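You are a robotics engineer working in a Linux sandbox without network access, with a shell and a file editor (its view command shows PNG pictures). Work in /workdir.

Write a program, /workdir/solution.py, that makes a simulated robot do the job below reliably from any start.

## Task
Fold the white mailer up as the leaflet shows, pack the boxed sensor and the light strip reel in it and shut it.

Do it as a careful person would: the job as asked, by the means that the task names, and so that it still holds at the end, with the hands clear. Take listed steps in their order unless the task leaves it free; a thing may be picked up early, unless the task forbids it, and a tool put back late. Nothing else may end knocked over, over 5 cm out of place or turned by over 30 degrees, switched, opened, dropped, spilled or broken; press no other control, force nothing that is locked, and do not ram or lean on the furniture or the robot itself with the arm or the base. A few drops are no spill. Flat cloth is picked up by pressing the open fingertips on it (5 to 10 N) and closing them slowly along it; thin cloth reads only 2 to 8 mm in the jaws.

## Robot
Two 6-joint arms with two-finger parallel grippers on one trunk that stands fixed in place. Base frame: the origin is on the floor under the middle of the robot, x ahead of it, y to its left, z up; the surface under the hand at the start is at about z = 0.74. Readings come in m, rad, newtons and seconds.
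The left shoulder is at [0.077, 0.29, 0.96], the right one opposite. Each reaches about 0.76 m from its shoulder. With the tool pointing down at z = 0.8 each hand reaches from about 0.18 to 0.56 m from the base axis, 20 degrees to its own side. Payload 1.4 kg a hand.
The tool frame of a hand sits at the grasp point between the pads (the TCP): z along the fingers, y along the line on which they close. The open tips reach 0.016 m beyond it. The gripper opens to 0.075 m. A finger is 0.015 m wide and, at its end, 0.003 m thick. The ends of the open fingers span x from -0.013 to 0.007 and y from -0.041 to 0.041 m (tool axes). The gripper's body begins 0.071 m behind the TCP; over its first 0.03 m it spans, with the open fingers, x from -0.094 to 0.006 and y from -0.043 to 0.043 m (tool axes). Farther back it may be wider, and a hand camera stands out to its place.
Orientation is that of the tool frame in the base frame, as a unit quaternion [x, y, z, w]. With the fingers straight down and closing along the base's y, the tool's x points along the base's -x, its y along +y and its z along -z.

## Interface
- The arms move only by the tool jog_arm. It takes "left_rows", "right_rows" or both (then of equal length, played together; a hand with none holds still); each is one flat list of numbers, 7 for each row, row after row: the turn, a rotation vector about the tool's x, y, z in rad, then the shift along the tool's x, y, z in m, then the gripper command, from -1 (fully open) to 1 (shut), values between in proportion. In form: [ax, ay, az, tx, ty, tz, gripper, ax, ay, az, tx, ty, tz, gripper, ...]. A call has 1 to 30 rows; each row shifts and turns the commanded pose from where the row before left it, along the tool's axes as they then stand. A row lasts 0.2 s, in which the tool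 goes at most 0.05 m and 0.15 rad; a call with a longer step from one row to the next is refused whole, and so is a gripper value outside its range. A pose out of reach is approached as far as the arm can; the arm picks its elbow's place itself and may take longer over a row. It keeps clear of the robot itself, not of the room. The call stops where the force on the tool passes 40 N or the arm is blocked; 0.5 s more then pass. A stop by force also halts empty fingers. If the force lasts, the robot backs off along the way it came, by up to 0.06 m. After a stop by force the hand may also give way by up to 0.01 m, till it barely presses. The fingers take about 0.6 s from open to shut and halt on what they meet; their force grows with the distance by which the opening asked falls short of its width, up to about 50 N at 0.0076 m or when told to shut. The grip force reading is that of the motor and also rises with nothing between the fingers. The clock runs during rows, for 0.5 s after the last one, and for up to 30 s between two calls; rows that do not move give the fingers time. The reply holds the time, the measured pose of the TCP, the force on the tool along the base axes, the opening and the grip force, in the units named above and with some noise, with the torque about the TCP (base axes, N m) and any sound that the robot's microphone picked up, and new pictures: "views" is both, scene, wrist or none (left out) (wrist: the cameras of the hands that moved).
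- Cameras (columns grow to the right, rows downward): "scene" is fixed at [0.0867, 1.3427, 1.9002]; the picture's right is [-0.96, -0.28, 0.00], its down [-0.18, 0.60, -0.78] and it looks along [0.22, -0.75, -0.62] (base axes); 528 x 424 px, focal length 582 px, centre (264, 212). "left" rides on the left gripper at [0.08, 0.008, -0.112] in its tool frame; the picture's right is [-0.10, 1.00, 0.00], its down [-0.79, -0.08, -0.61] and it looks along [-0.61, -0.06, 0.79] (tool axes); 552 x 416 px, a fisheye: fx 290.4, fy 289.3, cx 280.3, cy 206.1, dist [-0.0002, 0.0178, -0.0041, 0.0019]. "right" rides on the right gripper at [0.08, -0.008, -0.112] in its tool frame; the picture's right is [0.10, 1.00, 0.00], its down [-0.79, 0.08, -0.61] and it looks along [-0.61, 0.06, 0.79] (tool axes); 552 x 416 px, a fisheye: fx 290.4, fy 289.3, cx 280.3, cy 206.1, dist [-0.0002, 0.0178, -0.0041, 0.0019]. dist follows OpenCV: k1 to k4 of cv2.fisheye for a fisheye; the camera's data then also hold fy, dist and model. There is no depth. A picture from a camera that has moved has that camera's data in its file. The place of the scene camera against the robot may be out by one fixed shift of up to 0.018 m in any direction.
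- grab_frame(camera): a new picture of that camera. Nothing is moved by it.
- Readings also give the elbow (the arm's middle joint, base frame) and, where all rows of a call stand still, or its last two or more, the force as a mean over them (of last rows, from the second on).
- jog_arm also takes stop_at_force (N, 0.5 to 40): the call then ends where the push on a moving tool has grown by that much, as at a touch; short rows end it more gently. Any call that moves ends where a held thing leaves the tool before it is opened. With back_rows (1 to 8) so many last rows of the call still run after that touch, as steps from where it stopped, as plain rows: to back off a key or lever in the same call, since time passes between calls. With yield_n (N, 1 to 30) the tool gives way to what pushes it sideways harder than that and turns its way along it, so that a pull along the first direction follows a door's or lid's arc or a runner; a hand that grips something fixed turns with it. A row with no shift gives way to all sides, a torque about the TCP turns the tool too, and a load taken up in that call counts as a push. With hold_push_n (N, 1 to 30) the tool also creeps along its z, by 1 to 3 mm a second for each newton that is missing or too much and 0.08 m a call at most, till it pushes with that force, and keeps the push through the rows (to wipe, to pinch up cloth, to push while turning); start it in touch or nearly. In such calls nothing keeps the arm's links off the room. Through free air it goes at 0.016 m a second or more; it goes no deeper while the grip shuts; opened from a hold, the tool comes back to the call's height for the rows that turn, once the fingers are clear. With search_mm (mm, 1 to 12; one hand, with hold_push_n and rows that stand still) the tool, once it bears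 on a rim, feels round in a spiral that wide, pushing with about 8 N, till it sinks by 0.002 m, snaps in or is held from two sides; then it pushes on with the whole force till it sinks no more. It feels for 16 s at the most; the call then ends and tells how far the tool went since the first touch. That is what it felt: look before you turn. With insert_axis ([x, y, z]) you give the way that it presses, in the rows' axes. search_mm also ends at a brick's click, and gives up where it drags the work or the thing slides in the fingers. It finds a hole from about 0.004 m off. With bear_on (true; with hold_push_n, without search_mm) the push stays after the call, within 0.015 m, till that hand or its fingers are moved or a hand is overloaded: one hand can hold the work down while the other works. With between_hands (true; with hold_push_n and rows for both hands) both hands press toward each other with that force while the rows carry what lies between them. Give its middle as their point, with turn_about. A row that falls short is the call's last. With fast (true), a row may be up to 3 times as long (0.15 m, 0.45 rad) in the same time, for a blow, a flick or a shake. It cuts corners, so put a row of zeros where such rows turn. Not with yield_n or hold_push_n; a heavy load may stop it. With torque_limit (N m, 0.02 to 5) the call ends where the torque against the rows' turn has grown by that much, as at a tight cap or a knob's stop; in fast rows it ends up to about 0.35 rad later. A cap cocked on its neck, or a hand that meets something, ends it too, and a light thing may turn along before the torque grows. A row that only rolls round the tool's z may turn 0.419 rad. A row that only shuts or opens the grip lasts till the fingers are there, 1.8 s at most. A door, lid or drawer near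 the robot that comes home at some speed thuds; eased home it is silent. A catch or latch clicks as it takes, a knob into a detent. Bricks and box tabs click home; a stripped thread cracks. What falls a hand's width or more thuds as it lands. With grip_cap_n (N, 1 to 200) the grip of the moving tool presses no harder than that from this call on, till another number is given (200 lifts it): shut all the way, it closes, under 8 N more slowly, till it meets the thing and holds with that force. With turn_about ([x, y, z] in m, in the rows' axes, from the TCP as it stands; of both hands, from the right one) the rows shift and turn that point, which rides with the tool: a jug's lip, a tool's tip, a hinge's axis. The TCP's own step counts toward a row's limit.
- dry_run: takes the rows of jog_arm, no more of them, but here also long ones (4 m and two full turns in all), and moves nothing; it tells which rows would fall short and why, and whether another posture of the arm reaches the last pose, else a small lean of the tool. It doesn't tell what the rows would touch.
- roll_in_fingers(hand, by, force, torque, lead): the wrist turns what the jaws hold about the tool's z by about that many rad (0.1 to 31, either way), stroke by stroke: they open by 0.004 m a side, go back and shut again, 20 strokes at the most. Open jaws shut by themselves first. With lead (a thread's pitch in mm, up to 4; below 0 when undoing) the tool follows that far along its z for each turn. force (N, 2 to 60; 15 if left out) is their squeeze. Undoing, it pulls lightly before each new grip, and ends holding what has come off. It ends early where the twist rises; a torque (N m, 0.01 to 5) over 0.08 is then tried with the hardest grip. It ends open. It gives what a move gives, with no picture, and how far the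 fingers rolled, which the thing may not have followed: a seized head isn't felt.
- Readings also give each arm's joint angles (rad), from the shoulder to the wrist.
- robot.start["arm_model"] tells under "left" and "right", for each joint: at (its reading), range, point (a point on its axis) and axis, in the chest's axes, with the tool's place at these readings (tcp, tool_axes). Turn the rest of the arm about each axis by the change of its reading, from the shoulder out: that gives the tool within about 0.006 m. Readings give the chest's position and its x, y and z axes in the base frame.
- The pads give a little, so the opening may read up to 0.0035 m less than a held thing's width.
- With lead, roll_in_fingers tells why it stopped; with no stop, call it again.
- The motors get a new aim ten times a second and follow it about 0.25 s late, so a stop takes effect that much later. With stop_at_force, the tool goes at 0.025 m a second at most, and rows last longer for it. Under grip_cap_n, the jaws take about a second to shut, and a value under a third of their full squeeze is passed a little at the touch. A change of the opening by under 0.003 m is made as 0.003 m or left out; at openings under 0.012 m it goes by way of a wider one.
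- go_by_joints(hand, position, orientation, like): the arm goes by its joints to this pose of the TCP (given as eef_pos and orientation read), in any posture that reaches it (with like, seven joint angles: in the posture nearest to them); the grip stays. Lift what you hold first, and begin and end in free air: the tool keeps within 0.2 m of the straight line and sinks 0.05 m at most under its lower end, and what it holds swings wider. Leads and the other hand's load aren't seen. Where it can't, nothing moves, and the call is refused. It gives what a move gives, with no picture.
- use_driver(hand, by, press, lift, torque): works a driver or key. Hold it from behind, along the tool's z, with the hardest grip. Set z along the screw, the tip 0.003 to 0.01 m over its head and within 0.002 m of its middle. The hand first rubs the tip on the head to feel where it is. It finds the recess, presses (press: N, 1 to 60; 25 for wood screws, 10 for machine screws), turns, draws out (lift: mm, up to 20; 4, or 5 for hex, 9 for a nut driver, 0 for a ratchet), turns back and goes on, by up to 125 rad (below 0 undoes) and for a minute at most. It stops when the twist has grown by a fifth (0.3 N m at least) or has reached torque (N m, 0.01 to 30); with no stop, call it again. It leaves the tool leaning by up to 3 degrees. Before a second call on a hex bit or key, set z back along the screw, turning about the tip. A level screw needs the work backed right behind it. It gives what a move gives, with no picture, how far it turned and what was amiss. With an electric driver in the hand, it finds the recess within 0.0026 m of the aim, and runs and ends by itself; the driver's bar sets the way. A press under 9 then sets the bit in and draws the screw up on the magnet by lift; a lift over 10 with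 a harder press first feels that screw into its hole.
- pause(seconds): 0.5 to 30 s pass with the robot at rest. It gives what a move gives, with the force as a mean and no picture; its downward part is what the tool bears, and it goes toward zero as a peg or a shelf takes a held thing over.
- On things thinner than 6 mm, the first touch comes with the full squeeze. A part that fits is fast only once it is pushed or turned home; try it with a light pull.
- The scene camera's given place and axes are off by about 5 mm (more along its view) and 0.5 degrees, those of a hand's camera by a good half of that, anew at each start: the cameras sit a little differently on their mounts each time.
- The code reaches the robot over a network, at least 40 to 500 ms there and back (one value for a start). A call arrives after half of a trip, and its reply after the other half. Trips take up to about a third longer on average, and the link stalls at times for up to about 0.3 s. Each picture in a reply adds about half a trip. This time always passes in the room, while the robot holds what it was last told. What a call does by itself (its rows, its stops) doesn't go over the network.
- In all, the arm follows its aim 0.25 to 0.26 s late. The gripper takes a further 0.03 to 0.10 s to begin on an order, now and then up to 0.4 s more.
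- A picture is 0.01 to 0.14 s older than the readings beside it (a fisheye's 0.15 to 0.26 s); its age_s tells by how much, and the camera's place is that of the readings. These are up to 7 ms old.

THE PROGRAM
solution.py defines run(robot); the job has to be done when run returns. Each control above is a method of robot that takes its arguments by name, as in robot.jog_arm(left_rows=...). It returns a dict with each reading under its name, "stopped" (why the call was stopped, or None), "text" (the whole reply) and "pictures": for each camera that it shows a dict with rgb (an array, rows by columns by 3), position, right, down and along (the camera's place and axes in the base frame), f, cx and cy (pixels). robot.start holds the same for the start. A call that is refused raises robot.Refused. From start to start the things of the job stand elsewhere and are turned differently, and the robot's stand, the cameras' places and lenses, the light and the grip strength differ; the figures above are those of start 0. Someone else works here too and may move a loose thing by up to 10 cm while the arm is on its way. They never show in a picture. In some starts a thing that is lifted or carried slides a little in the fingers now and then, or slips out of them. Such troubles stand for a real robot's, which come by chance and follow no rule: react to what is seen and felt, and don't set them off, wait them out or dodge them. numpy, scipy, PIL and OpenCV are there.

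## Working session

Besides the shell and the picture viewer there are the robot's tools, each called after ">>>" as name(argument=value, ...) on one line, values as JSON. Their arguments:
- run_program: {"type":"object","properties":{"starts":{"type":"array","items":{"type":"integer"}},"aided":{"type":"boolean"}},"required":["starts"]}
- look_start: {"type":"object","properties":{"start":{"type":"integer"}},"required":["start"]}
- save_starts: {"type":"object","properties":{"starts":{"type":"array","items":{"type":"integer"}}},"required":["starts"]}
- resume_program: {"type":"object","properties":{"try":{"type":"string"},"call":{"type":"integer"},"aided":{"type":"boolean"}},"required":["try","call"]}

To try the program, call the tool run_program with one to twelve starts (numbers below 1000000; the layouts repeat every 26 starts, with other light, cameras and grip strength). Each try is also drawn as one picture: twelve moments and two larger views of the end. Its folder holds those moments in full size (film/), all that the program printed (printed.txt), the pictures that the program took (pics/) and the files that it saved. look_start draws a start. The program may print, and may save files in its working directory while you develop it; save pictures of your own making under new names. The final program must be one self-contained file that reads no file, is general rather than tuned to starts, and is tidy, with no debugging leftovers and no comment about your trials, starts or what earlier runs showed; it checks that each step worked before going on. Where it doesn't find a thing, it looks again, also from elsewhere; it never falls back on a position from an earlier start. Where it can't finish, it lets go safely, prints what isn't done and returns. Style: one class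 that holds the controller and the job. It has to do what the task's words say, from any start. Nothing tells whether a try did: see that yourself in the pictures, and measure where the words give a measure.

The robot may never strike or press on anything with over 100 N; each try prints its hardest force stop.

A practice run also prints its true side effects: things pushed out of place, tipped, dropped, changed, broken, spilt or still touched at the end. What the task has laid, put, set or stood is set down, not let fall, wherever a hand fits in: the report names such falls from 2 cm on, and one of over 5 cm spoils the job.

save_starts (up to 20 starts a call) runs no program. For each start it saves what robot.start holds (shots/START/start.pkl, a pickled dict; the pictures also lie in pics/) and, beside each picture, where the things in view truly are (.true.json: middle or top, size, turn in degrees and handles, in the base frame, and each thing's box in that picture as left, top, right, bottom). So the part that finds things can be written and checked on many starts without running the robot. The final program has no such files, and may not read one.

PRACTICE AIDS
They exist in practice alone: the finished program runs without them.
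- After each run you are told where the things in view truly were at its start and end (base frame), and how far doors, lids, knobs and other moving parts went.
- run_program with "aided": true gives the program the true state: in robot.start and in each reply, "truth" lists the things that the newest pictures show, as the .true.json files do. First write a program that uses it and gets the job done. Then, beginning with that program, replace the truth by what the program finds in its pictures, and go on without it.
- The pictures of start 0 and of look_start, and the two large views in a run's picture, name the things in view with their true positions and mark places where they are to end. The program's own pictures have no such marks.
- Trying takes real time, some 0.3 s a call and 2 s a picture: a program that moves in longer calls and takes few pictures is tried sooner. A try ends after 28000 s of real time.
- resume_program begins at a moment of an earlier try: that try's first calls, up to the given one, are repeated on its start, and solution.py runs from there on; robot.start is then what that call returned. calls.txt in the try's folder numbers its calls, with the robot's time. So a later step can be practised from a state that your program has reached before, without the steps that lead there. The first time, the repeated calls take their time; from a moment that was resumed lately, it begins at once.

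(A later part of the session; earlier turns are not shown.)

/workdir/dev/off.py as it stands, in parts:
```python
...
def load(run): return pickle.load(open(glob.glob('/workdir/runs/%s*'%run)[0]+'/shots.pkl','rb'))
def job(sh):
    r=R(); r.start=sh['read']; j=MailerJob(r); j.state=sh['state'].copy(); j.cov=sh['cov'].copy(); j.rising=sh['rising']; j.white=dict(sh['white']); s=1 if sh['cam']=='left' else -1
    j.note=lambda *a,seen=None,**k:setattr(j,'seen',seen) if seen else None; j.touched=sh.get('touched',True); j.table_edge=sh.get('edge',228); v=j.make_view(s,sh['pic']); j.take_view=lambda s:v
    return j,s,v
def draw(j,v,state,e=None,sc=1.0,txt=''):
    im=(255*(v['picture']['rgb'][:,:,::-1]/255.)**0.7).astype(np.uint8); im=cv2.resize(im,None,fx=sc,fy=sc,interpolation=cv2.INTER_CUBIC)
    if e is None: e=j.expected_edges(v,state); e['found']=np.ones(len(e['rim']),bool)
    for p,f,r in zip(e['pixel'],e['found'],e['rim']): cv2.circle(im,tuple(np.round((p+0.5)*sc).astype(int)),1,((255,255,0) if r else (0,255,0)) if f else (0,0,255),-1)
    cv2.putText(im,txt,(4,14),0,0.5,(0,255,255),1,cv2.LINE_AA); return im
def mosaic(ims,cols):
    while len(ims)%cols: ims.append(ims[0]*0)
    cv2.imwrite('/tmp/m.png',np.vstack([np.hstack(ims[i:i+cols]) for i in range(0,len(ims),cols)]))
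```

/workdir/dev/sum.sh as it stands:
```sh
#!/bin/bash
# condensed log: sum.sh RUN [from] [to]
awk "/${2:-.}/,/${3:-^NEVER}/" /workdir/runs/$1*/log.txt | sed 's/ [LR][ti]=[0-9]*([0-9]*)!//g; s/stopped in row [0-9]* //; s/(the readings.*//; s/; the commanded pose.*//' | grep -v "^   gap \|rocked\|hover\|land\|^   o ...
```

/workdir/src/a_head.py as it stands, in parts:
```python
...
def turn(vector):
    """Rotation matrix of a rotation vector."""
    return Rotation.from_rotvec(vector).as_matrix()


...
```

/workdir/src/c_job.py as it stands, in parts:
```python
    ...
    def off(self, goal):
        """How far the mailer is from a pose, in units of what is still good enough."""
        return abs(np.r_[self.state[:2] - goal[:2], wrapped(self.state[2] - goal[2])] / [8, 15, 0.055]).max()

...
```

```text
truly, parts that move: white mailer right inner wall turns from 90 (shut) to 0 (open) degrees: -0 at the start, -0 to 111.5 on the way, 100.6 at the end; white mailer right wall top turns from 90 (shut) to 0 (open) degrees: -0 at the start, -1 to 96 on the way, 78.6 at the end; white mailer right outer wall turns from 90 (shut) to 0 (open) degrees: -0 at the start, -0.1 to 90.4 on the way, 89.7 at the end; white mailer right front ear turns from 90 (shut) to 0 (open) degrees: -0 at the start, -77.8 to 156.5 on the way, 89.5 at the end; white mailer right back ear turns from 90 (shut) to 0 (open) degrees: 0 at the start, -5.1 to 140.9 on the way, 89.5 at the end; white mailer right lid wing turns from 90 (shut) to 0 (open) degrees: 0 at the start, 0 to 172 on the way, 96.8 at the end; white mailer front wall turns from 90 (shut) to 0 (open) degrees: 0 at the start, 0 to 161 on the way, 90.6 at the end; white mailer back wall turns from 90 (shut) to 0 (open) degrees: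 -0 at the start, -0.1 to 91.2 on the way, 89.5 at the end
UNFINISHED a hand was stopped on its way | looks failed 5

start 61: the program ran to its end; ended at 937 s after 682 calls; force stops 0; side effects: none; picture: runs/108_start61/film.png
truly, at the start (base frame, m): white mailer middle [0.406, 0.011, 0.741], turned -68.0 degrees; boxed sensor middle [0.343, 0.439, 0.749], turned -92.0 degrees; white mailer inside top [0.41, 0.013, 0.743], turned -68.0 degrees; light strip reel middle [0.33, -0.237, 0.748], turned 27.0 degrees; white mailer left wall top middle [0.347, 0.16, 0.741], turned to 0.0 degrees (shut 90.0, open 0.0); white mailer left inner wall middle [0.334, 0.191, 0.741], turned to 0.0 degrees (shut 90.0, open 0.0); white mailer left outer wall middle [0.36, 0.127, 0.741], turned to -0.0 degrees (shut 90.0, open 0.0); white mailer left front ear middle [0.283, 0.086, 0.741], turned to -0.0 degrees (shut 90.0, open 0.0); white mailer front wall middle [0.325, -0.021, 0.741], turned to 0.0 degrees (shut 90.0, open 0.0); white mailer right front ear middle [0.368, -0.128, 0.741], turned to -0.0 degrees (shut 90.0, open 0.0); white mailer left back ear middle [0.444, 0.15, 0.741], turned to 0.0 degrees (shut 90.0, open 0.0); white mailer back wall middle [0.488, 0.044, 0.741], turned to -0.0 degrees (shut 90.0, open 0.0); white mailer right outer wall middle [0.452, -0.105, 0.741], turned to -0.0 degrees (shut 90.0, open 0.0); white mailer right wall top middle [0.465, -0.137, 0.741], turned to 0.0 degrees (shut 90.0, open 0.0); white mailer left lid wing middle [0.529, 0.174, 0.741], turned to 0.0 degrees (shut 90.0, open 0.0); white mailer right inner wall middle [0.478, -0.169, 0.741], turned to 0.0 degrees (shut 90.0, open 0.0)
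truly, at the end (base frame, m): white mailer left wall top middle [0.394, 0.099, 0.805], turned to 79.8 degrees (shut 90.0, open 0.0); white mailer left outer wall middle [0.394, 0.102, 0.773], turned to 89.6 degrees (shut 90.0, open 0.0); white mailer left inner wall middle [0.395, 0.095, 0.775], turned to 99.4 degrees (shut 90.0, open 0.0); white mailer right wall top middle [0.417, -0.08, 0.805], turned to 78.8 degrees (shut 90.0, open 0.0); white mailer right outer wall middle [0.418, -0.083, 0.773], turned to 89.7 degrees (shut 90.0, open 0.0); white mailer right inner wall middle [0.417, -0.076, 0.775], turned to 100.4 degrees (shut 90.0, open 0.0); white mailer lid middle [0.406, 0.01, 0.802], turned to 91.3 degrees (shut 90.0, open 0.0); white mailer front wall middle [0.349, 0.002, 0.773], turned to 89.3 degrees (shut 90.0, open 0.0); white mailer tuck flap middle [0.352, 0.003, 0.772], turned to 88.3 degrees (shut 90.0, open 0.0); white mailer back wall middle [0.461, 0.017, 0.773], turned to 91.1 degrees (shut 90.0, open 0.0)
truly, parts that move: white mailer left wall top turns from 90 (shut) to 0 (open) degrees: 0 at the start, -0.1 to 98.2 on the way, 79.8 at the end; white mailer left inner wall turns from 90 (shut) to 0 (open) degrees: 0 at the start, 0 to 109.5 on the way, 99.4 at the end; white mailer left outer wall turns from 90 (shut) to 0 (open) degrees: -0 at the start, -0.3 to 90.4 on the way, 89.6 at the end; white mailer left front ear turns from 90 (shut) to 0 (open) degrees: -0 at the start, -77.9 to 156.6 on the way, 89.5 at the end; white mailer front wall turns from 90 (shut) to 0 (open) degrees: 0 at the start, 0 to 161.1 on the way, 89.3 at the end; white mailer right front ear turns from 90 (shut) to 0 (open) degrees: -0 at the start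, -77.9 to 156.7 on the way, 89.5 at the end; white mailer left back ear turns from 90 (shut) to 0 (open) degrees: 0 at the start, -6.3 to 144 on the way, 89.5 at the end; white mailer back wall turns from 90 (shut) to 0 (open) degrees: -0 at the start, -0 to 91.2 on the way, 91.1 at the end
DONE | looks failed 0

start 63: the program ran to its end; ended at 1027 s after 685 calls; force stops 0; side effects: none; picture: runs/108_start63/film.png
truly, at the start (base frame, m): white mailer middle [0.413, 0.002, 0.741], turned -74.0 degrees; boxed sensor middle [0.352, 0.436, 0.749], turned -175.0 degrees; white mailer inside top [0.417, 0.003, 0.743], turned -74.0 degrees; light strip reel middle [0.461, -0.386, 0.748], turned -156.0 degrees; white mailer left inner wall middle [0.361, 0.189, 0.741], turned to 0.0 degrees (shut 90.0, open 0.0); white mailer right inner wall middle [0.465, -0.185, 0.741], turned to 0.0 degrees (shut 90.0, open 0.0); white mailer left wall top middle [0.37, 0.156, 0.741], turned to 0.0 degrees (shut 90.0, open 0.0); white mailer right front ear middle [0.361, -0.132, 0.741], turned to -0.0 degrees (shut 90.0, open 0.0); white mailer right wall top middle [0.456, -0.152, 0.741], turned to 0.0 degrees (shut 90.0, open 0.0)
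truly, at the end (base frame, m): white mailer middle [0.473, 0.001, 0.741], turned -86.0 degrees; boxed sensor middle [0.46, 0.038, 0.752], turned -173.0 degrees; white mailer inside top [0.477, 0.001, 0.743], turned -86.0 degrees; light strip reel middle [0.469, -0.037, 0.751], turned -150.0 degrees; white mailer left wall top middle [0.467, 0.091, 0.805], turned to 84.2 degrees (shut 90.0, open 0.0); white mailer left lid wing middle [0.465, 0.079, 0.818], turned to 97.1 degrees (shut 90.0, open 0.0); white mailer right lid wing middle [0.475, -0.079, 0.818], turned to 96.4 degrees (shut 90.0, open 0.0); white mailer right wall top middle [0.479, -0.089, 0.805], turned to 80.4 degrees (shut 90.0, open 0.0); white mailer left outer wall middle [0.467, 0.094, 0.773], turned to 89.6 degrees (shut 90.0, open 0.0); white mailer left inner wall middle [0.467, 0.087, 0.774], turned to 95.1 degrees (shut 90.0, open 0.0); white mailer right outer wall middle [0.48, -0.093, 0.773], turned to 89.6 degrees (shut 90.0, open 0.0); white mailer right inner wall middle [0.479, -0.086, 0.775], turned to 98.9 degrees (shut 90.0, open 0.0); white mailer tuck flap middle [0.415, -0.003, 0.854], turned to 64.6 degrees (shut 90.0, open 0.0); white mailer lid middle [0.484, 0.001, 0.836], turned to 53.5 degrees (shut 90.0, open 0.0); white mailer front wall middle [0.417, -0.003, 0.773], turned to 90.6 degrees (shut 90.0, open 0.0); white mailer back wall middle [0.529, 0.004, 0.773], turned to 91.1 degrees (shut 90.0, open 0.0)
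truly, parts that move: white mailer left inner wall turns from 90 (shut) to 0 (open) degrees: 0 at the start, 0 to 109.6 on the way, 95.1 at the end; white mailer right inner wall turns from 90 (shut) to 0 (open) degrees: 0 at the start, 0 to 111.2 on the way, 98.9 at the end; white mailer left wall top turns from 90 (shut) to 0 (open) degrees: 0 at the start, 0 to 98.2 on the way, 84.2 at the end; white mailer right front ear turns from 90 (shut) to 0 (open) degrees: -0 at the start, -78.3 to 155.8 on the way, 89.5 at the end; white mailer right wall top turns from 90 (shut) to 0 (open) degrees: 0 at the start, -0.1 to 98 on the way, 80.4 at the end; white mailer left front ear turns from 90 (shut) to 0 (open) degrees: -0 at the start, -78.3 to 156.6 on the way, 89.5 at the end; white mailer left outer wall turns from 90 (shut) to 0 (open) degrees: -0 at the start, -0.1 to 90.4 on the way, 89.6 at the end; white mailer front wall turns from 90 (shut) to 0 (open) degrees: 0 at the start, 0 to 161.2 on the way, 90.6 at the end
DONE | looks failed 0

start 65: the program ran to its end; ended at 977 s after 741 calls; force stops 0; side effects: none; picture: runs/108_start65/film.png
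truly, at the start (base frame, m): white mailer middle [0.484, -0.093, 0.741], turned -102.0 degrees; boxed sensor middle [0.55, 0.281, 0.749], turned 129.0 degrees; white mailer inside top [0.488, -0.094, 0.743], turned -102.0 degrees; light strip reel middle [0.523, -0.411, 0.748], turned 25.0 degrees; white mailer right inner wall middle [0.444, -0.283, 0.741], turned to 0.0 degrees (shut 90.0, open 0.0); white mailer right wall top middle [0.451, -0.249, 0.741], turned to 0.0 degrees (shut 90.0, open 0.0); white mailer right front ear middle [0.376, -0.187, 0.741], turned to -0.0 degrees (shut 90.0, open 0.0); white mailer right outer wall middle [0.458, -0.215, 0.741], turned to -0.0 degrees (shut 90.0, open 0.0)
truly, at the end (base frame, m): white mailer middle [0.401, 0.024, 0.741], turned -82.0 degrees; white mailer left wall top middle [0.389, 0.113, 0.805], turned to 84.6 degrees (shut 90.0, open 0.0); white mailer left outer wall middle [0.389, 0.116, 0.773], turned to 89.6 degrees (shut 90.0, open 0.0); white mailer left inner wall middle [0.39, 0.109, 0.774], turned to 94.7 degrees (shut 90.0, open 0.0); white mailer right wall top middle [0.414, -0.066, 0.805], turned to 83.8 degrees (shut 90.0, open 0.0); white mailer right outer wall middle [0.414, -0.069, 0.773], turned to 89.6 degrees (shut 90.0, open 0.0); white mailer right inner wall middle [0.413, -0.062, 0.774], turned to 95.6 degrees (shut 90.0, open 0.0); white mailer right lid wing middle [0.413, -0.055, 0.779], turned to 95.2 degrees (shut 90.0, open 0.0); white mailer lid middle [0.402, 0.024, 0.802], turned to 91.4 degrees (shut 90.0, open 0.0); white mailer front wall middle [0.345, 0.016, 0.773], turned to 89.3 degrees (shut 90.0, open 0.0)
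truly, parts that move: white mailer right inner wall turns from 90 (shut) to 0 (open) degrees: 0 at the start, 0 to 110.8 on the way, 95.6 at the end; white mailer right wall top turns from 90 (shut) to 0 (open) degrees: 0 at the start, -0.8 to 99.5 on the way, 83.8 at the end; white mailer right front ear turns from 90 (shut) to 0 (open) degrees: -0 at the start, -76.9 to 157.4 on the way, 89.5 at the end; white mailer right outer wall turns from 90 (shut) to 0 (open) degrees: -0 at the start, -1 to 90.4 on the way, 89.6 at the end; white mailer front wall turns from 90 (shut) to 0 (open) degrees: 0 at the start, 0 to 160.8 on the way, 89.3 at the end; white mailer left front ear turns from 90 (shut) to 0 (open) degrees: -0 at the start, -76.9 to 156.4 on the way, 89.5 at the end; white mailer left inner wall turns from 90 (shut) to 0 (open) degrees: 0 at the start, 0 to 109.4 on the way, 94.7 at the end; white mailer left wall top turns from 90 (shut) to 0 (open) degrees: 0 at the start, -2.5 to 98.4 on the way, 84.6 at the end
DONE | looks failed 0

start 66: the program ran to its end; ended at 1234 s after 726 calls; force stops 0; side effects: none; picture: runs/108_start66/film.png
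truly, at the start (base frame, m): white mailer middle [0.396, 0.051, 0.741], turned -131.0 degrees; boxed sensor middle [0.324, 0.305, 0.749], turned -61.0 degrees; white mailer inside top [0.399, 0.048, 0.743], turned -131.0 degrees; light strip reel middle [0.36, -0.313, 0.748], turned -136.0 degrees; white mailer right inner wall middle [0.268, -0.096, 0.741], turned to 0.0 degrees (shut 90.0, open 0.0); white mailer right wall top middle [0.29, -0.07, 0.741], turned to 0.0 degrees (shut 90.0, open 0.0); white mailer right back ear middle [0.385, -0.093, 0.741], turned to 0.0 degrees (shut 90.0, open 0.0); white mailer right outer wall middle [0.313, -0.044, 0.741], turned to -0.0 degrees (shut 90.0, open 0.0); white mailer right lid wing middle [0.458, -0.144, 0.741], turned to 0.0 degrees (shut 90.0, open 0.0); white mailer right front ear middle [0.255, 0.021, 0.741], turned to -0.0 degrees (shut 90.0, open 0.0); white mailer front wall middle [0.33, 0.108, 0.741], turned to 0.0 degrees (shut 90.0, open 0.0); white mailer back wall middle [0.462, -0.007, 0.741], turned to -0.0 degrees (shut 90.0, open 0.0); white mailer left front ear middle [0.406, 0.194, 0.741], turned to -0.0 degrees (shut 90.0, open 0.0); white mailer lid middle [0.527, -0.064, 0.741], turned to -0.0 degrees (shut 90.0, open 0.0); white mailer left outer wall middle [0.478, 0.145, 0.741], turned to -0.0 degrees (shut 90.0, open 0.0); white mailer left wall top middle [0.501, 0.171, 0.741], turned to 0.0 degrees (shut 90.0, open 0.0)
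truly, at the end (base frame, m): white mailer middle [0.444, 0.029, 0.741], turned -87.0 degrees; boxed sensor middle [0.444, 0.061, 0.752], turned 5.0 degrees; white mailer inside top [0.448, 0.03, 0.743], turned -87.0 degrees; light strip reel middle [0.447, -0.009, 0.751], turned 106.0 degrees; white mailer left wall top middle [0.44, 0.119, 0.805], turned to 80.5 degrees (shut 90.0, open 0.0); white mailer left lid wing middle [0.438, 0.108, 0.818], turned to 97.2 degrees (shut 90.0, open 0.0); white mailer left outer wall middle [0.44, 0.123, 0.773], turned to 89.6 degrees (shut 90.0, open 0.0); white mailer right wall top middle [0.449, -0.061, 0.805], turned to 80.9 degrees (shut 90.0, open 0.0); white mailer right lid wing middle [0.446, -0.05, 0.818], turned to 97.1 degrees (shut 90.0, open 0.0); white mailer tuck flap middle [0.384, 0.026, 0.861], turned to 51.0 degrees (shut 90.0, open 0.0); white mailer right outer wall middle [0.449, -0.064, 0.773], turned to 89.6 degrees (shut 90.0, open 0.0); white mailer right inner wall middle [0.449, -0.057, 0.775], turned to 98.4 degrees (shut 90.0, open 0.0); white mailer lid middle [0.455, 0.03, 0.836], turned to 53.8 degrees (shut 90.0, open 0.0); white mailer front wall middle [0.389, 0.026, 0.773], turned to 90.8 degrees (shut 90.0, open 0.0); white mailer back wall middle [0.501, 0.032, 0.773], turned to 90.7 degrees (shut 90.0, open 0.0)
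truly, parts that move: white mailer right inner wall turns from 90 (shut) to 0 (open) degrees: 0 at the start, 0 to 111.6 on the way, 98.4 at the end; white mailer right wall top turns from 90 (shut) to 0 (open) degrees: 0 at the start, -0.8 to 98 on the way, 80.9 at the end; white mailer right back ear turns from 90 (shut) to 0 (open) degrees: 0 at the start, -6.4 to 144.1 on the way, 89.5 at the end; white mailer right outer wall turns from 90 (shut) to 0 (open) degrees: -0 at the start, -0.1 to 90.4 on the way, 89.6 at the end; white mailer right lid wing turns from 90 (shut) to 0 (open) degrees: 0 at the start, 0 to 172 on the way, 97.1 at the end; white mailer right front ear turns from 90 (shut) to 0 (open) degrees: -0 at the start, -77.3 to 156.5 on the way, 89.5 at the end; white mailer front wall turns from 90 (shut) to 0 (open) degrees: 0 at the start, 0 to 160.9 on the way, 90.8 at the end; white mailer back wall turns from 90 (shut) to 0 (open) degrees: -0 at the start, -0 to 91.2 on the way, 90.7 at the end
DONE | looks failed 0

start 68: the program ran to its end; ended at 942 s after 701 calls; force stops 0; side effects: none; picture: runs/108_start68/film.png
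truly, at the start (base frame, m): white mailer middle [0.419, -0.039, 0.741], turned -60.0 degrees; boxed sensor middle [0.337, 0.268, 0.749], turned -75.0 degrees; white mailer inside top [0.422, -0.037, 0.743], turned -60.0 degrees; light strip reel middle [0.392, -0.277, 0.748], turned 128.0 degrees; white mailer right front ear middle [0.4, -0.182, 0.741], turned to -0.0 degrees (shut 90.0, open 0.0); white mailer front wall middle [0.343, -0.083, 0.741], turned to 0.0 degrees (shut 90.0, open 0.0); white mailer right outer wall middle [0.481, -0.148, 0.741], turned to -0.0 degrees (shut 90.0, open 0.0); white mailer left inner wall middle [0.323, 0.129, 0.741], turned to 0.0 degrees (shut 90.0, open 0.0); white mailer left front ear middle [0.287, 0.018, 0.741], turned to -0.0 degrees (shut 90.0, open 0.0); white mailer left wall top middle [0.34, 0.099, 0.741], turned to 0.0 degrees (shut 90.0, open 0.0); white mailer right wall top middle [0.498, -0.178, 0.741], turned to 0.0 degrees (shut 90.0, open 0.0); white mailer left outer wall middle [0.357, 0.069, 0.741], turned to -0.0 degrees (shut 90.0, open 0.0); white mailer right inner wall middle [0.515, -0.208, 0.741], turned to 0.0 degrees (shut 90.0, open 0.0); white mailer left back ear middle [0.437, 0.103, 0.741], turned to 0.0 degrees (shut 90.0, open 0.0); white mailer right back ear middle [0.551, -0.096, 0.741], turned to 0.0 degrees (shut 90.0, open 0.0); white mailer back wall middle [0.495, 0.004, 0.741], turned to -0.0 degrees (shut 90.0, open 0.0)
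truly, at the end (base frame, m): white mailer middle [0.405, -0.008, 0.741], turned -88.0 degrees; white mailer right wall top middle [0.407, -0.098, 0.805], turned to 80.3 degrees (shut 90.0, open 0.0); white mailer left wall top middle [0.403, 0.083, 0.805], turned to 80.6 degrees (shut 90.0, open 0.0); white mailer right outer wall middle [0.407, -0.101, 0.773], turned to 89.6 degrees (shut 90.0, open 0.0); white mailer left outer wall middle [0.402, 0.086, 0.773], turned to 89.6 degrees (shut 90.0, open 0.0); white mailer right inner wall middle [0.407, -0.094, 0.775], turned to 99.0 degrees (shut 90.0, open 0.0); white mailer left inner wall middle [0.403, 0.079, 0.775], turned to 98.7 degrees (shut 90.0, open 0.0); white mailer lid middle [0.405, -0.008, 0.802], turned to 91.2 degrees (shut 90.0, open 0.0); white mailer front wall middle [0.348, -0.009, 0.773], turned to 89.2 degrees (shut 90.0, open 0.0); white mailer tuck flap middle [0.351, -0.009, 0.772], turned to 88.4 degrees (shut 90.0, open 0.0)
truly, parts that move: white mailer right front ear turns from 90 (shut) to 0 (open) degrees: -0 at the start, -77.2 to 157.6 on the way, 89.5 at the end; white mailer front wall turns from 90 (shut) to 0 (open) degrees: 0 at the start, 0 to 160.8 on the way, 89.2 at the end; white mailer right outer wall turns from 90 (shut) to 0 (open) degrees: -0 at the start, -0.1 to 90.4 on the way, 89.6 at the end; white mailer left inner wall turns from 90 (shut) to 0 (open) degrees: 0 at the start, 0 to 108.5 on the way, 98.7 at the end; white mailer left front ear turns from 90 (shut) to 0 (open) degrees: -0 at the start, -77.2 to 157.3 on the way, 89.5 at the end; white mailer left wall top turns from 90 (shut) to 0 (open) degrees: 0 at the start, 0 to 98.9 on the way,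 80.6 at the end; white mailer right wall top turns from 90 (shut) to 0 (open) degrees: 0 at the start, -0.1 to 98.3 on the way, 80.3 at the end; white mailer left outer wall turns from 90 (shut) to 0 (open) degrees: -0 at the start, -0.7 to 90.4 on the way, 89.6 at the end
DONE | looks failed 0

start 70: the program ran to its end; ended at 1226 s after 790 calls; force stops 0; side effects: none; picture: runs/108_start70/film.png
truly, at the start (base frame, m): white mailer middle [0.32, -0.019, 0.741], turned -116.0 degrees; boxed sensor middle [0.322, 0.382, 0.749], turned 148.0 degrees; white mailer inside top [0.323, -0.021, 0.743], turned -116.0 degrees; light strip reel middle [0.247, -0.312, 0.748], turned 42.0 degrees; white mailer right outer wall middle [0.266, -0.132, 0.741], turned to -0.0 degrees (shut 90.0, open 0.0); white mailer right back ear middle [0.348, -0.16, 0.741], turned to 0.0 degrees (shut 90.0, open 0.0); white mailer right wall top middle [0.251, -0.163, 0.741], turned to 0.0 degrees (shut 90.0, open 0.0); white mailer right inner wall middle [0.236, -0.194, 0.741], turned to 0.0 degrees (shut 90.0, open 0.0); white mailer left front ear middle [0.291, 0.122, 0.741], turned to -0.0 degrees (shut 90.0, open 0.0); white mailer left outer wall middle [0.374, 0.094, 0.741], turned to -0.0 degrees (shut 90.0, open 0.0); white mailer left wall top middle [0.389, 0.125, 0.741], turned to 0.0 degrees (shut 90.0, open 0.0); white mailer left inner wall middle [0.404, 0.156, 0.741], turned to 0.0 degrees (shut 90.0, open 0.0); white mailer right front ear middle [0.192, -0.085, 0.741], turned to -0.0 degrees (shut 90.0, open 0.0); white mailer right lid wing middle [0.432, -0.19, 0.741], turned to 0.0 degrees (shut 90.0, open 0.0); white mailer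 back wall middle [0.399, -0.057, 0.741], turned to -0.0 degrees (shut 90.0, open 0.0); white mailer front wall middle [0.241, 0.019, 0.741], turned to 0.0 degrees (shut 90.0, open 0.0)
truly, at the end (base frame, m): white mailer middle [0.46, 0.011, 0.741], turned -84.0 degrees; light strip reel middle [0.461, -0.029, 0.751], turned -10.0 degrees; white mailer left wall top middle [0.45, 0.101, 0.805], turned to 80.6 degrees (shut 90.0, open 0.0); white mailer left outer wall middle [0.449, 0.104, 0.773], turned to 89.6 degrees (shut 90.0, open 0.0); white mailer left lid wing middle [0.45, 0.09, 0.789], turned to 97.1 degrees (shut 90.0, open 0.0); white mailer right wall top middle [0.47, -0.078, 0.805], turned to 80.1 degrees (shut 90.0, open 0.0); white mailer right outer wall middle [0.47, -0.082, 0.773], turned to 89.6 degrees (shut 90.0, open 0.0); white mailer right lid wing middle [0.468, -0.067, 0.789], turned to 97.1 degrees (shut 90.0, open 0.0); white mailer right inner wall middle [0.469, -0.074, 0.775], turned to 99.2 degrees (shut 90.0, open 0.0); white mailer tuck flap middle [0.408, 0.005, 0.791], turned to 95.1 degrees (shut 90.0, open 0.0); white mailer lid middle [0.463, 0.012, 0.812], turned to 83.3 degrees (shut 90.0, open 0.0); white mailer front wall middle [0.403, 0.005, 0.773], turned to 89.8 degrees (shut 90.0, open 0.0)
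truly, parts that move: white mailer right outer wall turns from 90 (shut) to 0 (open) degrees: -0 at the start, -0.1 to 90.4 on the way, 89.6 at the end; white mailer right back ear turns from 90 (shut) to 0 (open) degrees: 0 at the start, -5.6 to 145.5 on the way, 89.5 at the end; white mailer right wall top turns from 90 (shut) to 0 (open) degrees: 0 at the start, -0.1 to 98.3 on the way, 80.1 at the end; white mailer right inner wall turns from 90 (shut) to 0 (open) degrees: 0 at the start, 0 to 110.1 on the way, 99.2 at the end; white mailer left front ear turns from 90 (shut) to 0 (open) degrees: -0 at the start, -77.5 to 155.6 on the way, 89.5 at the end; white mailer left outer wall turns from 90 (shut) to 0 (open) degrees: -0 at the start, -0.1 to 90.4 on the way, 89.6 at the end; white mailer left wall top turns from 90 (shut) to 0 (open) degrees: 0 at the start, -0.1 to 98.4 on the way, 80.6 at the end; white mailer left inner wall turns from 90 (shut) to 0 (open) degrees: 0 at the start, 0 to 109 on the way, 98.7 at the end
DONE | looks failed 0

start 73: the program ran to its end; ended at 1127 s after 769 calls; force stops 0; side effects: none; picture: runs/108_start73/film.png
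truly, at the start (base frame, m): white mailer middle [0.38, 0.116, 0.741], turned -123.0 degrees; boxed sensor middle [0.357, 0.393, 0.749], turned 110.0 degrees; white mailer inside top [0.384, 0.114, 0.743], turned -123.0 degrees; light strip reel middle [0.326, -0.184, 0.748], turned 51.0 degrees; white mailer right inner wall middle [0.276, -0.047, 0.741], turned to 0.0 degrees (shut 90.0, open 0.0); white mailer right wall top middle [0.294, -0.018, 0.741], turned to 0.0 degrees (shut 90.0, open 0.0); white mailer right outer wall middle [0.313, 0.011, 0.741], turned to -0.0 degrees (shut 90.0, open 0.0); white mailer left front ear middle [0.369, 0.26, 0.741], turned to -0.0 degrees (shut 90.0, open 0.0); white mailer right front ear middle [0.245, 0.066, 0.741], turned to -0.0 degrees (shut 90.0, open 0.0); white mailer right back ear middle [0.392, -0.027, 0.741], turned to 0.0 degrees (shut 90.0, open 0.0); white mailer left inner wall middle [0.485, 0.28, 0.741], turned to 0.0 degrees (shut 90.0, open 0.0); white mailer left wall top middle [0.466, 0.251, 0.741], turned to 0.0 degrees (shut 90.0, open 0.0); white mailer left outer wall middle [0.448, 0.222, 0.741], turned to -0.0 degrees (shut 90.0, open 0.0); white mailer front wall middle [0.306, 0.164, 0.741], turned to 0.0 degrees (shut 90.0, open 0.0); white mailer right lid wing middle [0.471, -0.066, 0.741], turned to 0.0 degrees (shut 90.0, open 0.0); white mailer back wall middle [0.455, 0.069, 0.741], turned to -0.0 degrees (shut 90.0, open 0.0)
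truly, at the end (base frame, m): white mailer middle [0.38, 0.006, 0.741], turned -88.0 degrees; white mailer left wall top middle [0.376, 0.096, 0.805], turned to 79.1 degrees (shut 90.0, open 0.0); white mailer right wall top middle [0.383, -0.084, 0.805], turned to 78.7 degrees (shut 90.0, open 0.0); white mailer left outer wall middle [0.376, 0.1, 0.773], turned to 89.7 degrees (shut 90.0, open 0.0); white mailer left inner wall middle [0.376, 0.092, 0.775], turned to 100.1 degrees (shut 90.0, open 0.0); white mailer right outer wall middle [0.383, -0.087, 0.773], turned to 89.7 degrees (shut 90.0, open 0.0); white mailer right inner wall middle [0.383, -0.08, 0.775], turned to 100.5 degrees (shut 90.0, open 0.0); white mailer lid middle [0.38, 0.006, 0.802], turned to 91.2 degrees (shut 90.0, open 0.0); white mailer front wall middle [0.323, 0.004, 0.773], turned to 89.2 degrees (shut 90.0, open 0.0); white mailer tuck flap middle [0.326, 0.004, 0.772], turned to 88.4 degrees (shut 90.0, open 0.0)
truly, parts that move: white mailer right inner wall turns from 90 (shut) to 0 (open) degrees: 0 at the start, 0 to 111.3 on the way, 100.5 at the end; white mailer right wall top turns from 90 (shut) to 0 (open) degrees: 0 at the start, -0.1 to 97.6 on the way, 78.7 at the end; white mailer right outer wall turns from 90 (shut) to 0 (open) degrees: -0 at the start, -0.1 to 90.4 on the way, 89.7 at the end; white mailer left front ear turns from 90 (shut) to 0 (open) degrees: -0 at the start, -78 to 156.3 on the way, 89.5 at the end; white mailer right front ear turns from 90 (shut) to 0 (open) degrees: -0 at the start, -78 to 156.6 on the way, 89.5 at the end; white mailer right back ear turns from 90 (shut) to 0 (open) degrees: 0 at the start, -6 to 140.7 on the way,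 89.5 at the end; white mailer left inner wall turns from 90 (shut) to 0 (open) degrees: 0 at the start, 0 to 109.5 on the way, 100.1 at the end; white mailer left wall top turns from 90 (shut) to 0 (open) degrees: 0 at the start, -2.2 to 89.5 on the way, 79.1 at the end
DONE | looks failed 1

start 76: the program ran to its end; ended at 1066 s after 714 calls; force stops 0; side effects: none; picture: runs/108_start76/film.png
truly, at the start (base frame, m): white mailer middle [0.341, 0.179, 0.741], turned -162.0 degrees; boxed sensor middle [0.253, 0.402, 0.749], turned 78.0 degrees; white mailer inside top [0.342, 0.175, 0.743], turned -162.0 degrees; light strip reel middle [0.263, -0.265, 0.748], turned 138.0 degrees; white mailer front wall middle [0.314, 0.262, 0.741], turned to 0.0 degrees (shut 90.0, open 0.0); white mailer right front ear middle [0.205, 0.226, 0.741], turned to -0.0 degrees (shut 90.0, open 0.0); white mailer left front ear middle [0.423, 0.297, 0.741], turned to -0.0 degrees (shut 90.0, open 0.0); white mailer right outer wall middle [0.222, 0.14, 0.741], turned to -0.0 degrees (shut 90.0, open 0.0); white mailer right wall top middle [0.189, 0.129, 0.741], turned to -0.0 degrees (shut 90.0, open 0.0); white mailer left outer wall middle [0.46, 0.218, 0.741], turned to -0.0 degrees (shut 90.0, open 0.0); white mailer right inner wall middle [0.156, 0.119, 0.741], turned to -0.0 degrees (shut 90.0, open 0.0); white mailer back wall middle [0.368, 0.095, 0.741], turned to -0.0 degrees (shut 90.0, open 0.0); white mailer right back ear middle [0.259, 0.061, 0.741], turned to 0.0 degrees (shut 90.0, open 0.0); white mailer left wall top middle [0.493, 0.229, 0.741], turned to 0.0 degrees (shut 90.0, open 0.0); white mailer left back ear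 middle [0.477, 0.132, 0.741], turned to 0.0 degrees (shut 90.0, open 0.0); white mailer left inner wall middle [0.525, 0.239, 0.741], turned to 0.0 degrees (shut 90.0, open 0.0)
truly, at the end (base frame, m): white mailer middle [0.407, 0.001, 0.741], turned -84.0 degrees; white mailer left wall top middle [0.397, 0.09, 0.805], turned to 78.5 degrees (shut 90.0, open 0.0); white mailer right wall top middle [0.416, -0.089, 0.805], turned to 77.4 degrees (shut 90.0, open 0.0); white mailer left outer wall middle [0.397, 0.094, 0.773], turned to 89.7 degrees (shut 90.0, open 0.0); white mailer left inner wall middle [0.398, 0.087, 0.775], turned to 100.7 degrees (shut 90.0, open 0.0); white mailer right outer wall middle [0.416, -0.092, 0.773], turned to 89.7 degrees (shut 90.0, open 0.0); white mailer right inner wall middle [0.415, -0.085, 0.775], turned to 101.7 degrees (shut 90.0, open 0.0); white mailer lid middle [0.407, 0.001, 0.802], turned to 91.5 degrees (shut 90.0, open 0.0); white mailer front wall middle [0.35, -0.005, 0.773], turned to 89.3 degrees (shut 90.0, open 0.0); white mailer tuck flap middle [0.353, -0.005, 0.772], turned to 88.1 degrees (shut 90.0, open 0.0); white mailer back wall middle [0.462, 0.006, 0.773], turned to 90.9 degrees (shut 90.0, open 0.0)
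truly, parts that move: white mailer front wall turns from 90 (shut) to 0 (open) degrees: 0 at the start, 0 to 160.8 on the way, 89.3 at the end; white mailer right front ear turns from 90 (shut) to 0 (open) degrees: -0 at the start, -76.9 to 156.6 on the way, 89.5 at the end; white mailer left front ear turns from 90 (shut) to 0 (open) degrees: -0 at the start, -76.9 to 156.5 on the way, 89.5 at the end; white mailer right outer wall turns from 90 (shut) to 0 (open) degrees: -0 at the start, -0.1 to 90.4 on the way, 89.7 at the end; white mailer right wall top turns from 90 (shut) to 0 (open) degrees: -0 at the start, -1.3 to 87.1 on the way, 77.4 at the end; white mailer left outer wall turns from 90 (shut) to 0 (open) degrees: -0 at the start, -0.1 to 90.4 on the way, 89.7 at the end; white mailer right inner wall turns from 90 (shut) to 0 (open) degrees: -0 at the start, -0 to 112.5 on the way, 101.7 at the end; white mailer back wall turns from 90 (shut) to 0 (open) degrees: -0 at the start, -0 to 91.2 on the way, 90.9 at the end
DONE | looks failed 0
```

```bash
cd /workdir; for s in 54 57 63 66 70; do echo "#### $s"; dev/sum.sh 108_start$s 'CK lower_lid' | head -19; done
```

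```text
#### 54
== CK lower_lid(1) 746 1209.2
   lowered 45.8
  #115 peek LID=75 TUCK=82 | 409 -6 0.8 d [35  3] 6.2
   pushed [ 8.2 -5.3 12.3]
  #116 peek LID=84 TUCK=62 | 409 -6 0.8 d [14 12] 9.2
   pushed [10.3 -7.3 10.6]
  #117 peek TUCK=56 | 409 -6 0.8 d [13 12] 9.2
   pushed [ 6.7 -6.7  1.9]
  #118 peek TUCK=52 | 409 -6 0.8 d [14 12] 9.2
   pushed [ 7.1 -7.2 -2. ]
  #119 peek TUCK=47 | 409 -6 0.8 d [14 12] 9.2
   pressed [ 12.8 -12.2   8.1]
  #120 peek LID=87 TUCK=35 | 409 -6 0.8 d [14 12] 9.2
  #121 Llook LID=54(61)! TUCK=52(90)! | 419 5 9.7 d [2 1] 0.3
  #122 Rlook TUCK=52(82)! | 421 4 10.5 d [0 2] -0.5
  #123 Llook TUCK=52(80)! | 421 5 10.4 d [0 1] -0.4
== CK lower_lid(1) 777 1248.9
   lowered 45.5
  #124 peek LID=81 TUCK=65 | 421 5 10.4 d [47 -8] -1.4
#### 57
== CK lower_lid(1) 670 1028.4
   lowered 46.1
  #99 peek LID=75 TUCK=81 | 412 4 -0.7 d [23 11] -0.3
   pushed [11.1 -5.4 12.9]
  #100 peek LID=84 TUCK=62 | 412 4 -0.7 d [ 1 17] 6.7
   pushed [10.3 -7.2 10.7]
  #101 peek TUCK=53 | 412 4 -0.7 d [ 1 17] 6.7
   pushed [ 6.8 -6.8  1.5]
  #102 peek TUCK=50 | 412 4 -0.7 d [ 1 17] 6.7
   pushed [ 7.7 -6.8 -2.8]
  #103 peek LID=87 TUCK=44 | 412 4 -0.7 d [ 1 17] 6.7
   !! 693 ['(left hand): the arm was blocked (hand on something outside)
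Looking again because a hand was stopped on its way.
  #104 Llook LID=54 TUCK=52 | 423 10 4.7 d [-9 14] 1.3
  #105 Rlook | 424 12 4.8 d [-9 13] 1.2
  #106 Rlook | 424 12 4.7 d [-9 12] 1.3
  #107 Llook | 424 12 4.7 d [-10  13] 1.3
== CK lower_lid(1) 708 1082.2
   lowered 44.8
#### 63
== CK lower_lid(1) 625 951.3
   lowered 47.0
  #96 peek LID=73 TUCK=84 | 411 -2 0.6 d [32  0] 0.4
   pushed [10.6 -6.  12.2]
  #97 peek LID=84 TUCK=64 | 411 -2 0.6 d [11  7] 5.4
   pushed [ 9.3 -7.8  9.5]
  #98 peek TUCK=57 | 411 -2 0.6 d [11  7] 5.4
   pushed [ 5.4 -7.5  1.2]
  #99 peek TUCK=52 | 411 -2 0.6 d [12  7] 5.4
   pushed [ 5.7 -8.  -2.4]
  #100 peek LID=86 TUCK=48 | 411 -2 0.6 d [12  7] 5.4
   pressed [ 11.4 -13.4   7.8]
  #101 peek TUCK=34 | 411 -2 0.6 d [12  7] 5.4
  #102 Llook LID=54(45)! TUCK=51(90)! | 424 2 5.9 d [-2  3] 1.1
  #103 Rlook TUCK=51(90)! | 426 3 6.3 d [-4  3] 0.7
  #104 Llook TUCK=51(89)! | 428 -1 5.9 d [-6  7] 1.1
== CK lower_lid(1) 655 988.1
   lowered 46.6
  #105 peek LID=76 TUCK=65 | 428 -1 5.9 d [38  0] 0.1
#### 66
== CK lower_lid(1) 691 1183.4
   lowered 45.9
  #110 peek LID=74 TUCK=80 | 404 7 1.3 d [45 15] 4.7
   pushed [ 9.3 -5.3  9.7]
  #111 peek LID=84 TUCK=64 | 404 7 1.3 d [25 20] 9.7
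   pushed [11.5 -8.5 10.2]
  #112 peek TUCK=56 | 404 7 1.3 d [26 20] 8.7
   pushed [ 8.2 -8.6  2.4]
  #113 peek TUCK=51 | 404 7 1.3 d [26 20] 8.7
   pushed [ 8.7 -9.  -2. ]
  #114 peek LID=86 | 404 7 1.3 d [26 20] 8.7
   pressed [ 13.6 -14.7   8. ]
  #115 peek TUCK=33 | 404 7 1.3 d [26 20] 8.7
  #116 Llook LID=54(92)! TUCK=51(90)! | 438 19 1.0 d [ 6 13] 2.0
DONE
#### 70
== CK lower_lid(1) 699 1104.1
   lowered 46.8
  #106 peek LID=68 TUCK=106 | 401 5 -0.2 d [41 -1] -0.8
   pushed [-3.4  2.1 -4.9]
  #107 peek LID=74 TUCK=101 | 401 5 -0.2 d [18  4] 6.2
   pushed [ 7.4 -3.8  6.9]
  #108 peek LID=82 TUCK=97 | 401 5 -0.2 d [15  5] 6.2
   pushed [ 3.3 -3.7 -2.5]
  #109 peek  | 401 5 -0.2 d [16  5] 7.2
   pushed [ 4.3 -3.4 -6.4]
  #110 peek  | 401 5 -0.2 d [16  5] 7.2
   pressed [10.5 -7.6  3.3]
  #111 peek  | 401 5 -0.2 d [16  5] 7.2
  #112 Llook TUCK=96(90)! | 398 8 5.3 d [19  1] 1.7
  #113 Rlook TUCK=96(86)! | 400 7 5.9 d [17  1] 1.1
  #114 Llook TUCK=96(86)! | 399 7 6.0 d [18  1] 1.0
== CK lower_lid(1) 731 1145.7
   lowered 71.5
  #115 peek  | 399 7 6.0 d [49 -4] -3.0
```

```bash
cd /workdir; for s in 52 56 61 65 68 73 76; do echo "#### $s"; dev/sum.sh 108_start$s 'CK lower_lid' | grep -v pushed | sed -n 1,6p | cut -c1-90; done; for s in 54 57 63 66 70 52 56 61 65 68 73 76; do echo $s $(grep -B1 'CK lower_lid' runs/108_start$s/log.txt | head -1) $(python3 -c "
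import pickle,sys
S=pickle.load(open('runs/108_start$s/shots.pkl','rb'))
n=int('''$(grep -B1 'CK lower_lid' runs/108_start$s/log.txt | head -1)'''.split()[0][1:])
t=S[n]['truth']; import numpy as np
print([ (k,round(t[k]['now'])) for k in ('lid','tuck flap','back wall','front wall','left lid wing','right lid wing')])"); done
```

```text
#### 52
== CK lower_lid(1) 706 962.0
   lowered 44.4
  #110 peek LID=71 TUCK=126 | 403 6 1.1 d [12  4] -0.1
  #111 peek TUCK=103 | 403 6 1.1 d [-1  7] 0.9
  #112 peek LID=80 TUCK=98 | 403 6 1.1 d [-13   9] 2.9
  #113 peek LID=91 TUCK=88 | 403 6 1.1 d [-18  11] 3.9
#### 56
== CK lower_lid(1) 705 978.5
   lowered 45.5
  #105 peek LID=68 TUCK=106 | 409 4 1.5 d [14 -5] -3.5
  #106 peek LID=80 TUCK=98 | 409 4 1.5 d [-4  2] 2.5
  #107 peek LID=88 TUCK=92 | 409 4 1.5 d [-9  6] 2.5
  #108 peek LID=91 TUCK=88 | 409 4 1.5 d [-9  6] 2.5
#### 61
== CK lower_lid(1) 647 894.7
   lowered 45.8
  #100 peek LID=70 TUCK=113 | 407 6 1.3 d [21  1] 1.7
  #101 peek LID=80 TUCK=98 | 407 6 1.3 d [1 5] 5.7
  #102 peek LID=88 TUCK=91 | 407 6 1.3 d [-1  7] 5.7
  #103 peek LID=91 TUCK=88 | 407 6 1.3 d [-1  7] 5.7
#### 65
== CK lower_lid(1) 706 937.4
   lowered 44.9
  #103 peek LID=72 TUCK=113 | 415 4 -0.5 d [ 8 14] 4.5
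  #104 peek F=89 LID=78 TUCK=100 | 415 4 -0.5 d [-6 19] 7.5
  #105 peek LID=88 TUCK=92 | 415 4 -0.5 d [-12  22] 8.5
  #106 peek LID=91 TUCK=88 | 415 4 -0.5 d [-14  23] 8.5
#### 68
== CK lower_lid(1) 664 900.2
   lowered 46.1
  #102 peek LID=70 TUCK=123 | 419 -9 -1.2 d [13 -5] -0.8
  #103 peek TUCK=103 | 419 -9 -1.2 d [ 0 -2] 0.2
  #104 peek LID=81 TUCK=97 | 419 -9 -1.2 d [-10   2] 2.2
  #105 peek LID=91 TUCK=88 | 419 -9 -1.2 d [-14   4] 3.2
#### 73
== CK lower_lid(1) 732 1079.2
   lowered 46.6
  #110 peek LID=64 TUCK=128 | 394 2 -0.7 d [6 1] -0.3
  #111 peek LID=70 TUCK=104 | 394 2 -0.7 d [-11   6] 2.7
  #112 peek LID=80 TUCK=98 | 394 2 -0.7 d [-14   7] 2.7
  #113 peek LID=88 TUCK=92 | 394 2 -0.7 d [-14   7] 2.7
#### 76
== CK lower_lid(1) 678 1018.8
   lowered 45.2
  #104 peek LID=68 TUCK=105 | 411 -6 0.2 d [21 -1] 1.8
  #105 peek LID=84 TUCK=95 | 411 -6 0.2 d [-3  9] 5.8
  #106 peek LID=89 TUCK=91 | 411 -6 0.2 d [-5 10] 5.8
  #107 peek LID=91 TUCK=88 | 411 -6 0.2 d [-4 10] 5.8
54 #114 Llook Lt=80(90)! Li=99(90)! Rt=83(90)! Ri=96(90)! | 409 -6 0.8 d [-1 -2] -0.8 [('lid', 0), ('tuck flap', 63), ('back wall', 90), ('front wall', 90), ('left lid wing', 98), ('right lid wing', 97)]
57 #98 Llook Lt=84(90)! Li=96(90)! Rt=79(90)! Ri=101(90)! | 412 4 -0.7 d [-9 12] 0.7 [('lid', 1), ('tuck flap', 58), ('back wall', 90), ('front wall', 89), ('left lid wing', 97), ('right lid wing', 97)]
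63 #95 Llook Lt=84(90)! Li=95(90)! Rt=80(90)! Ri=99(90)! | 411 -2 0.6 d [-3 0] -0.6 [('lid', 1), ('tuck flap', 59), ('back wall', 91), ('front wall', 90), ('left lid wing', 97), ('right lid wing', 97)]
66 #109 Llook Lt=80(90)! Li=99(90)! Rt=81(90)! Ri=98(90)! | 404 7 1.3 d [11 11] 1.7 [('lid', 1), ('tuck flap', 58), ('back wall', 91), ('front wall', 90), ('left lid wing', 97), ('right lid wing', 97)]
70 #105 Llook Lt=80(90)! Li=99(90)! Rt=80(90)! Ri=99(90)! | 401 5 -0.2 d [17 2] 0.2 [('lid', 1), ('tuck flap', 57), ('back wall', 90), ('front wall', 89), ('left lid wing', 97), ('right lid wing', 97)]
52 #109 Llook TUCK=58(68)! Lt=79(90)! Li=100(90)! Rt=80(90)! Ri=99(90)! Rw=96(90)! | 403 6 1.1 d [12 6] -0.1 [('lid', 1), ('tuck flap', 58), ('back wall', 90), ('front wall', 89), ('left lid wing', 96), ('right lid wing', 96)]
56 #104 Llook Lt=80(90)! Li=99(90)! Rt=82(90)! Ri=98(90)! | 409 4 1.5 d [-8 2] -0.5 [('lid', 1), ('tuck flap', 59), ('back wall', 91), ('front wall', 89), ('left lid wing', 96), ('right lid wing', 97)]
61 #99 Llook Lt=80(90)! Li=99(90)! Rt=79(90)! Ri=100(90)! | 407 6 1.3 d [7 2] -0.3 [('lid', 1), ('tuck flap', 57), ('back wall', 90), ('front wall', 89), ('left lid wing', 96), ('right lid wing', 96)]
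65 #102 Llook Lt=85(90)! Li=95(90)! Rt=84(90)! Ri=96(90)! | 415 4 -0.5 d [ 0 14] 1.5 [('lid', 1), ('tuck flap', 58), ('back wall', 91), ('front wall', 89), ('left lid wing', 96), ('right lid wing', 96)]
68 #101 Llook Lt=81(90)! Li=99(90)! Rt=80(90)! Ri=99(90)! Rw=96(91)! | 419 -9 -1.2 d [10 -3] -0.8 [('lid', 1), ('tuck flap', 60), ('back wall', 91), ('front wall', 89), ('left lid wing', 96), ('right lid wing', 96)]
73 #109 Llook Lt=79(90)! Li=100(90)! Rt=79(90)! Ri=100(90)! Rw=97(90)! | 394 2 -0.7 d [8 2] -0.3 [('lid', 1), ('tuck flap', 62), ('back wall', 91), ('front wall', 90), ('left lid wing', 96), ('right lid wing', 97)]
76 #103 Llook Lt=78(90)! Li=101(90)! Rt=78(90)! Ri=102(90)! | 411 -6 0.2 d [-1 1] -1.2 [('lid', 1), ('tuck flap', 59), ('back wall', 91), ('front wall', 90), ('left lid wing', 97), ('right lid wing', 97)]
```

```bash
cd /workdir; cat > /tmp/k2.py <<'E'
exec(open('/workdir/dev/off.py').read())
for st in (52,54,56,57,61,63,65,66,68,70,73,76):
    S=load('108_start%d'%st); out=[]; last=None
    log=open('/workdir/runs/108_start%d/log.txt'%st).read()
    ck=[int(x) for x in re.findall(r'CK (?:fold_flaps|lower_lid)\S* (\d+)',log)]
    for c in ck[:1]+ck[2:3]:
        sh=[x for x in S if int(x['tag'])<=c and 'truth' in x][-1]; t=sh['truth']; m=t['white mailer']; R=turn(np.radians(m['yaw']+90)*Z)
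        out.append(' '.join('%s %s %d'%(n[:5],np.round((np.array(t[n]['centre'])-m['centre'])@R*1000)[:3].astype(int),(t[n]['yaw']-m['yaw'])%180-90) for n in('boxed sensor','light strip reel')))
    print(st,' || '.join(out))
S=load('108_start70'); S2=load('108_start66')
ims=[]
for sh in (S[105],S[112],S[113],S2[116]):
    j,s,v=job(sh); ims.append(draw(j,v,sh['after']))
mosaic(ims,2)
E
python3 /tmp/k2.py
```

```text
52 boxed [-1 32 11] -1 light [  5 -35  10] 80 || boxed [-1 33 11] -1 light [  4 -35  10] 80
54 boxed [ 0 34 11] -2 light [  3 -35  10] -61 || boxed [ 0 35 11] -2 light [  3 -34  10] -62
56 boxed [ 1 37 11] -1 light [ -3 -37  10] 28 || boxed [ 3 36 11] -1 light [ -1 -37  10] 28
57 boxed [-1 33 11] -1 light [  2 -36  10] -26 || boxed [-2 33 11] 0 light [  1 -36  10] -26
61 boxed [ 6 33 11] -2 light [  5 -34  10] 73 || boxed [ 6 34 11] -1 light [  5 -33  10] 74
63 boxed [ 2 35 11] 0 light [  2 -36  10] 25 || boxed [ 2 35 11] 1 light [  3 -34  10] 25
65 boxed [ 4 36 11] -2 light [ -4 -38  10] 23 || boxed [ 4 37 11] -1 light [ -4 -38  10] 24
66 boxed [ 8 31 11] 0 light [  6 -36  10] -78 || boxed [ 9 31 11] 0 light [  6 -37  10] -78
68 boxed [ 2 28 11] 1 light [  7 -38  10] 25 || boxed [ 2 28 11] 1 light [  7 -38  10] 25
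70 boxed [-13  30  11] 0 light [ -1 -35  10] -16 || boxed [-12  30  11] 0 light [  0 -35  10] -16
73 boxed [ 1 35 11] -2 light [  4 -35  10] -85 || boxed [ 1 34 11] -2 light [  6 -36  10] -85
76 boxed [ 0 34 11] -3 light [  5 -36  10] 19 || boxed [ 0 34 11] -3 light [  6 -35  10] 19Traceback (most recent call last):
  File "/tmp/k2.py", line 13, in <module>
    j,s,v=job(sh); ims.append(draw(j,v,sh['after']))
          ~~~^^^^
  File "<string>", line 8, in job
TypeError: 'numpy.ndarray' object is not callable
```

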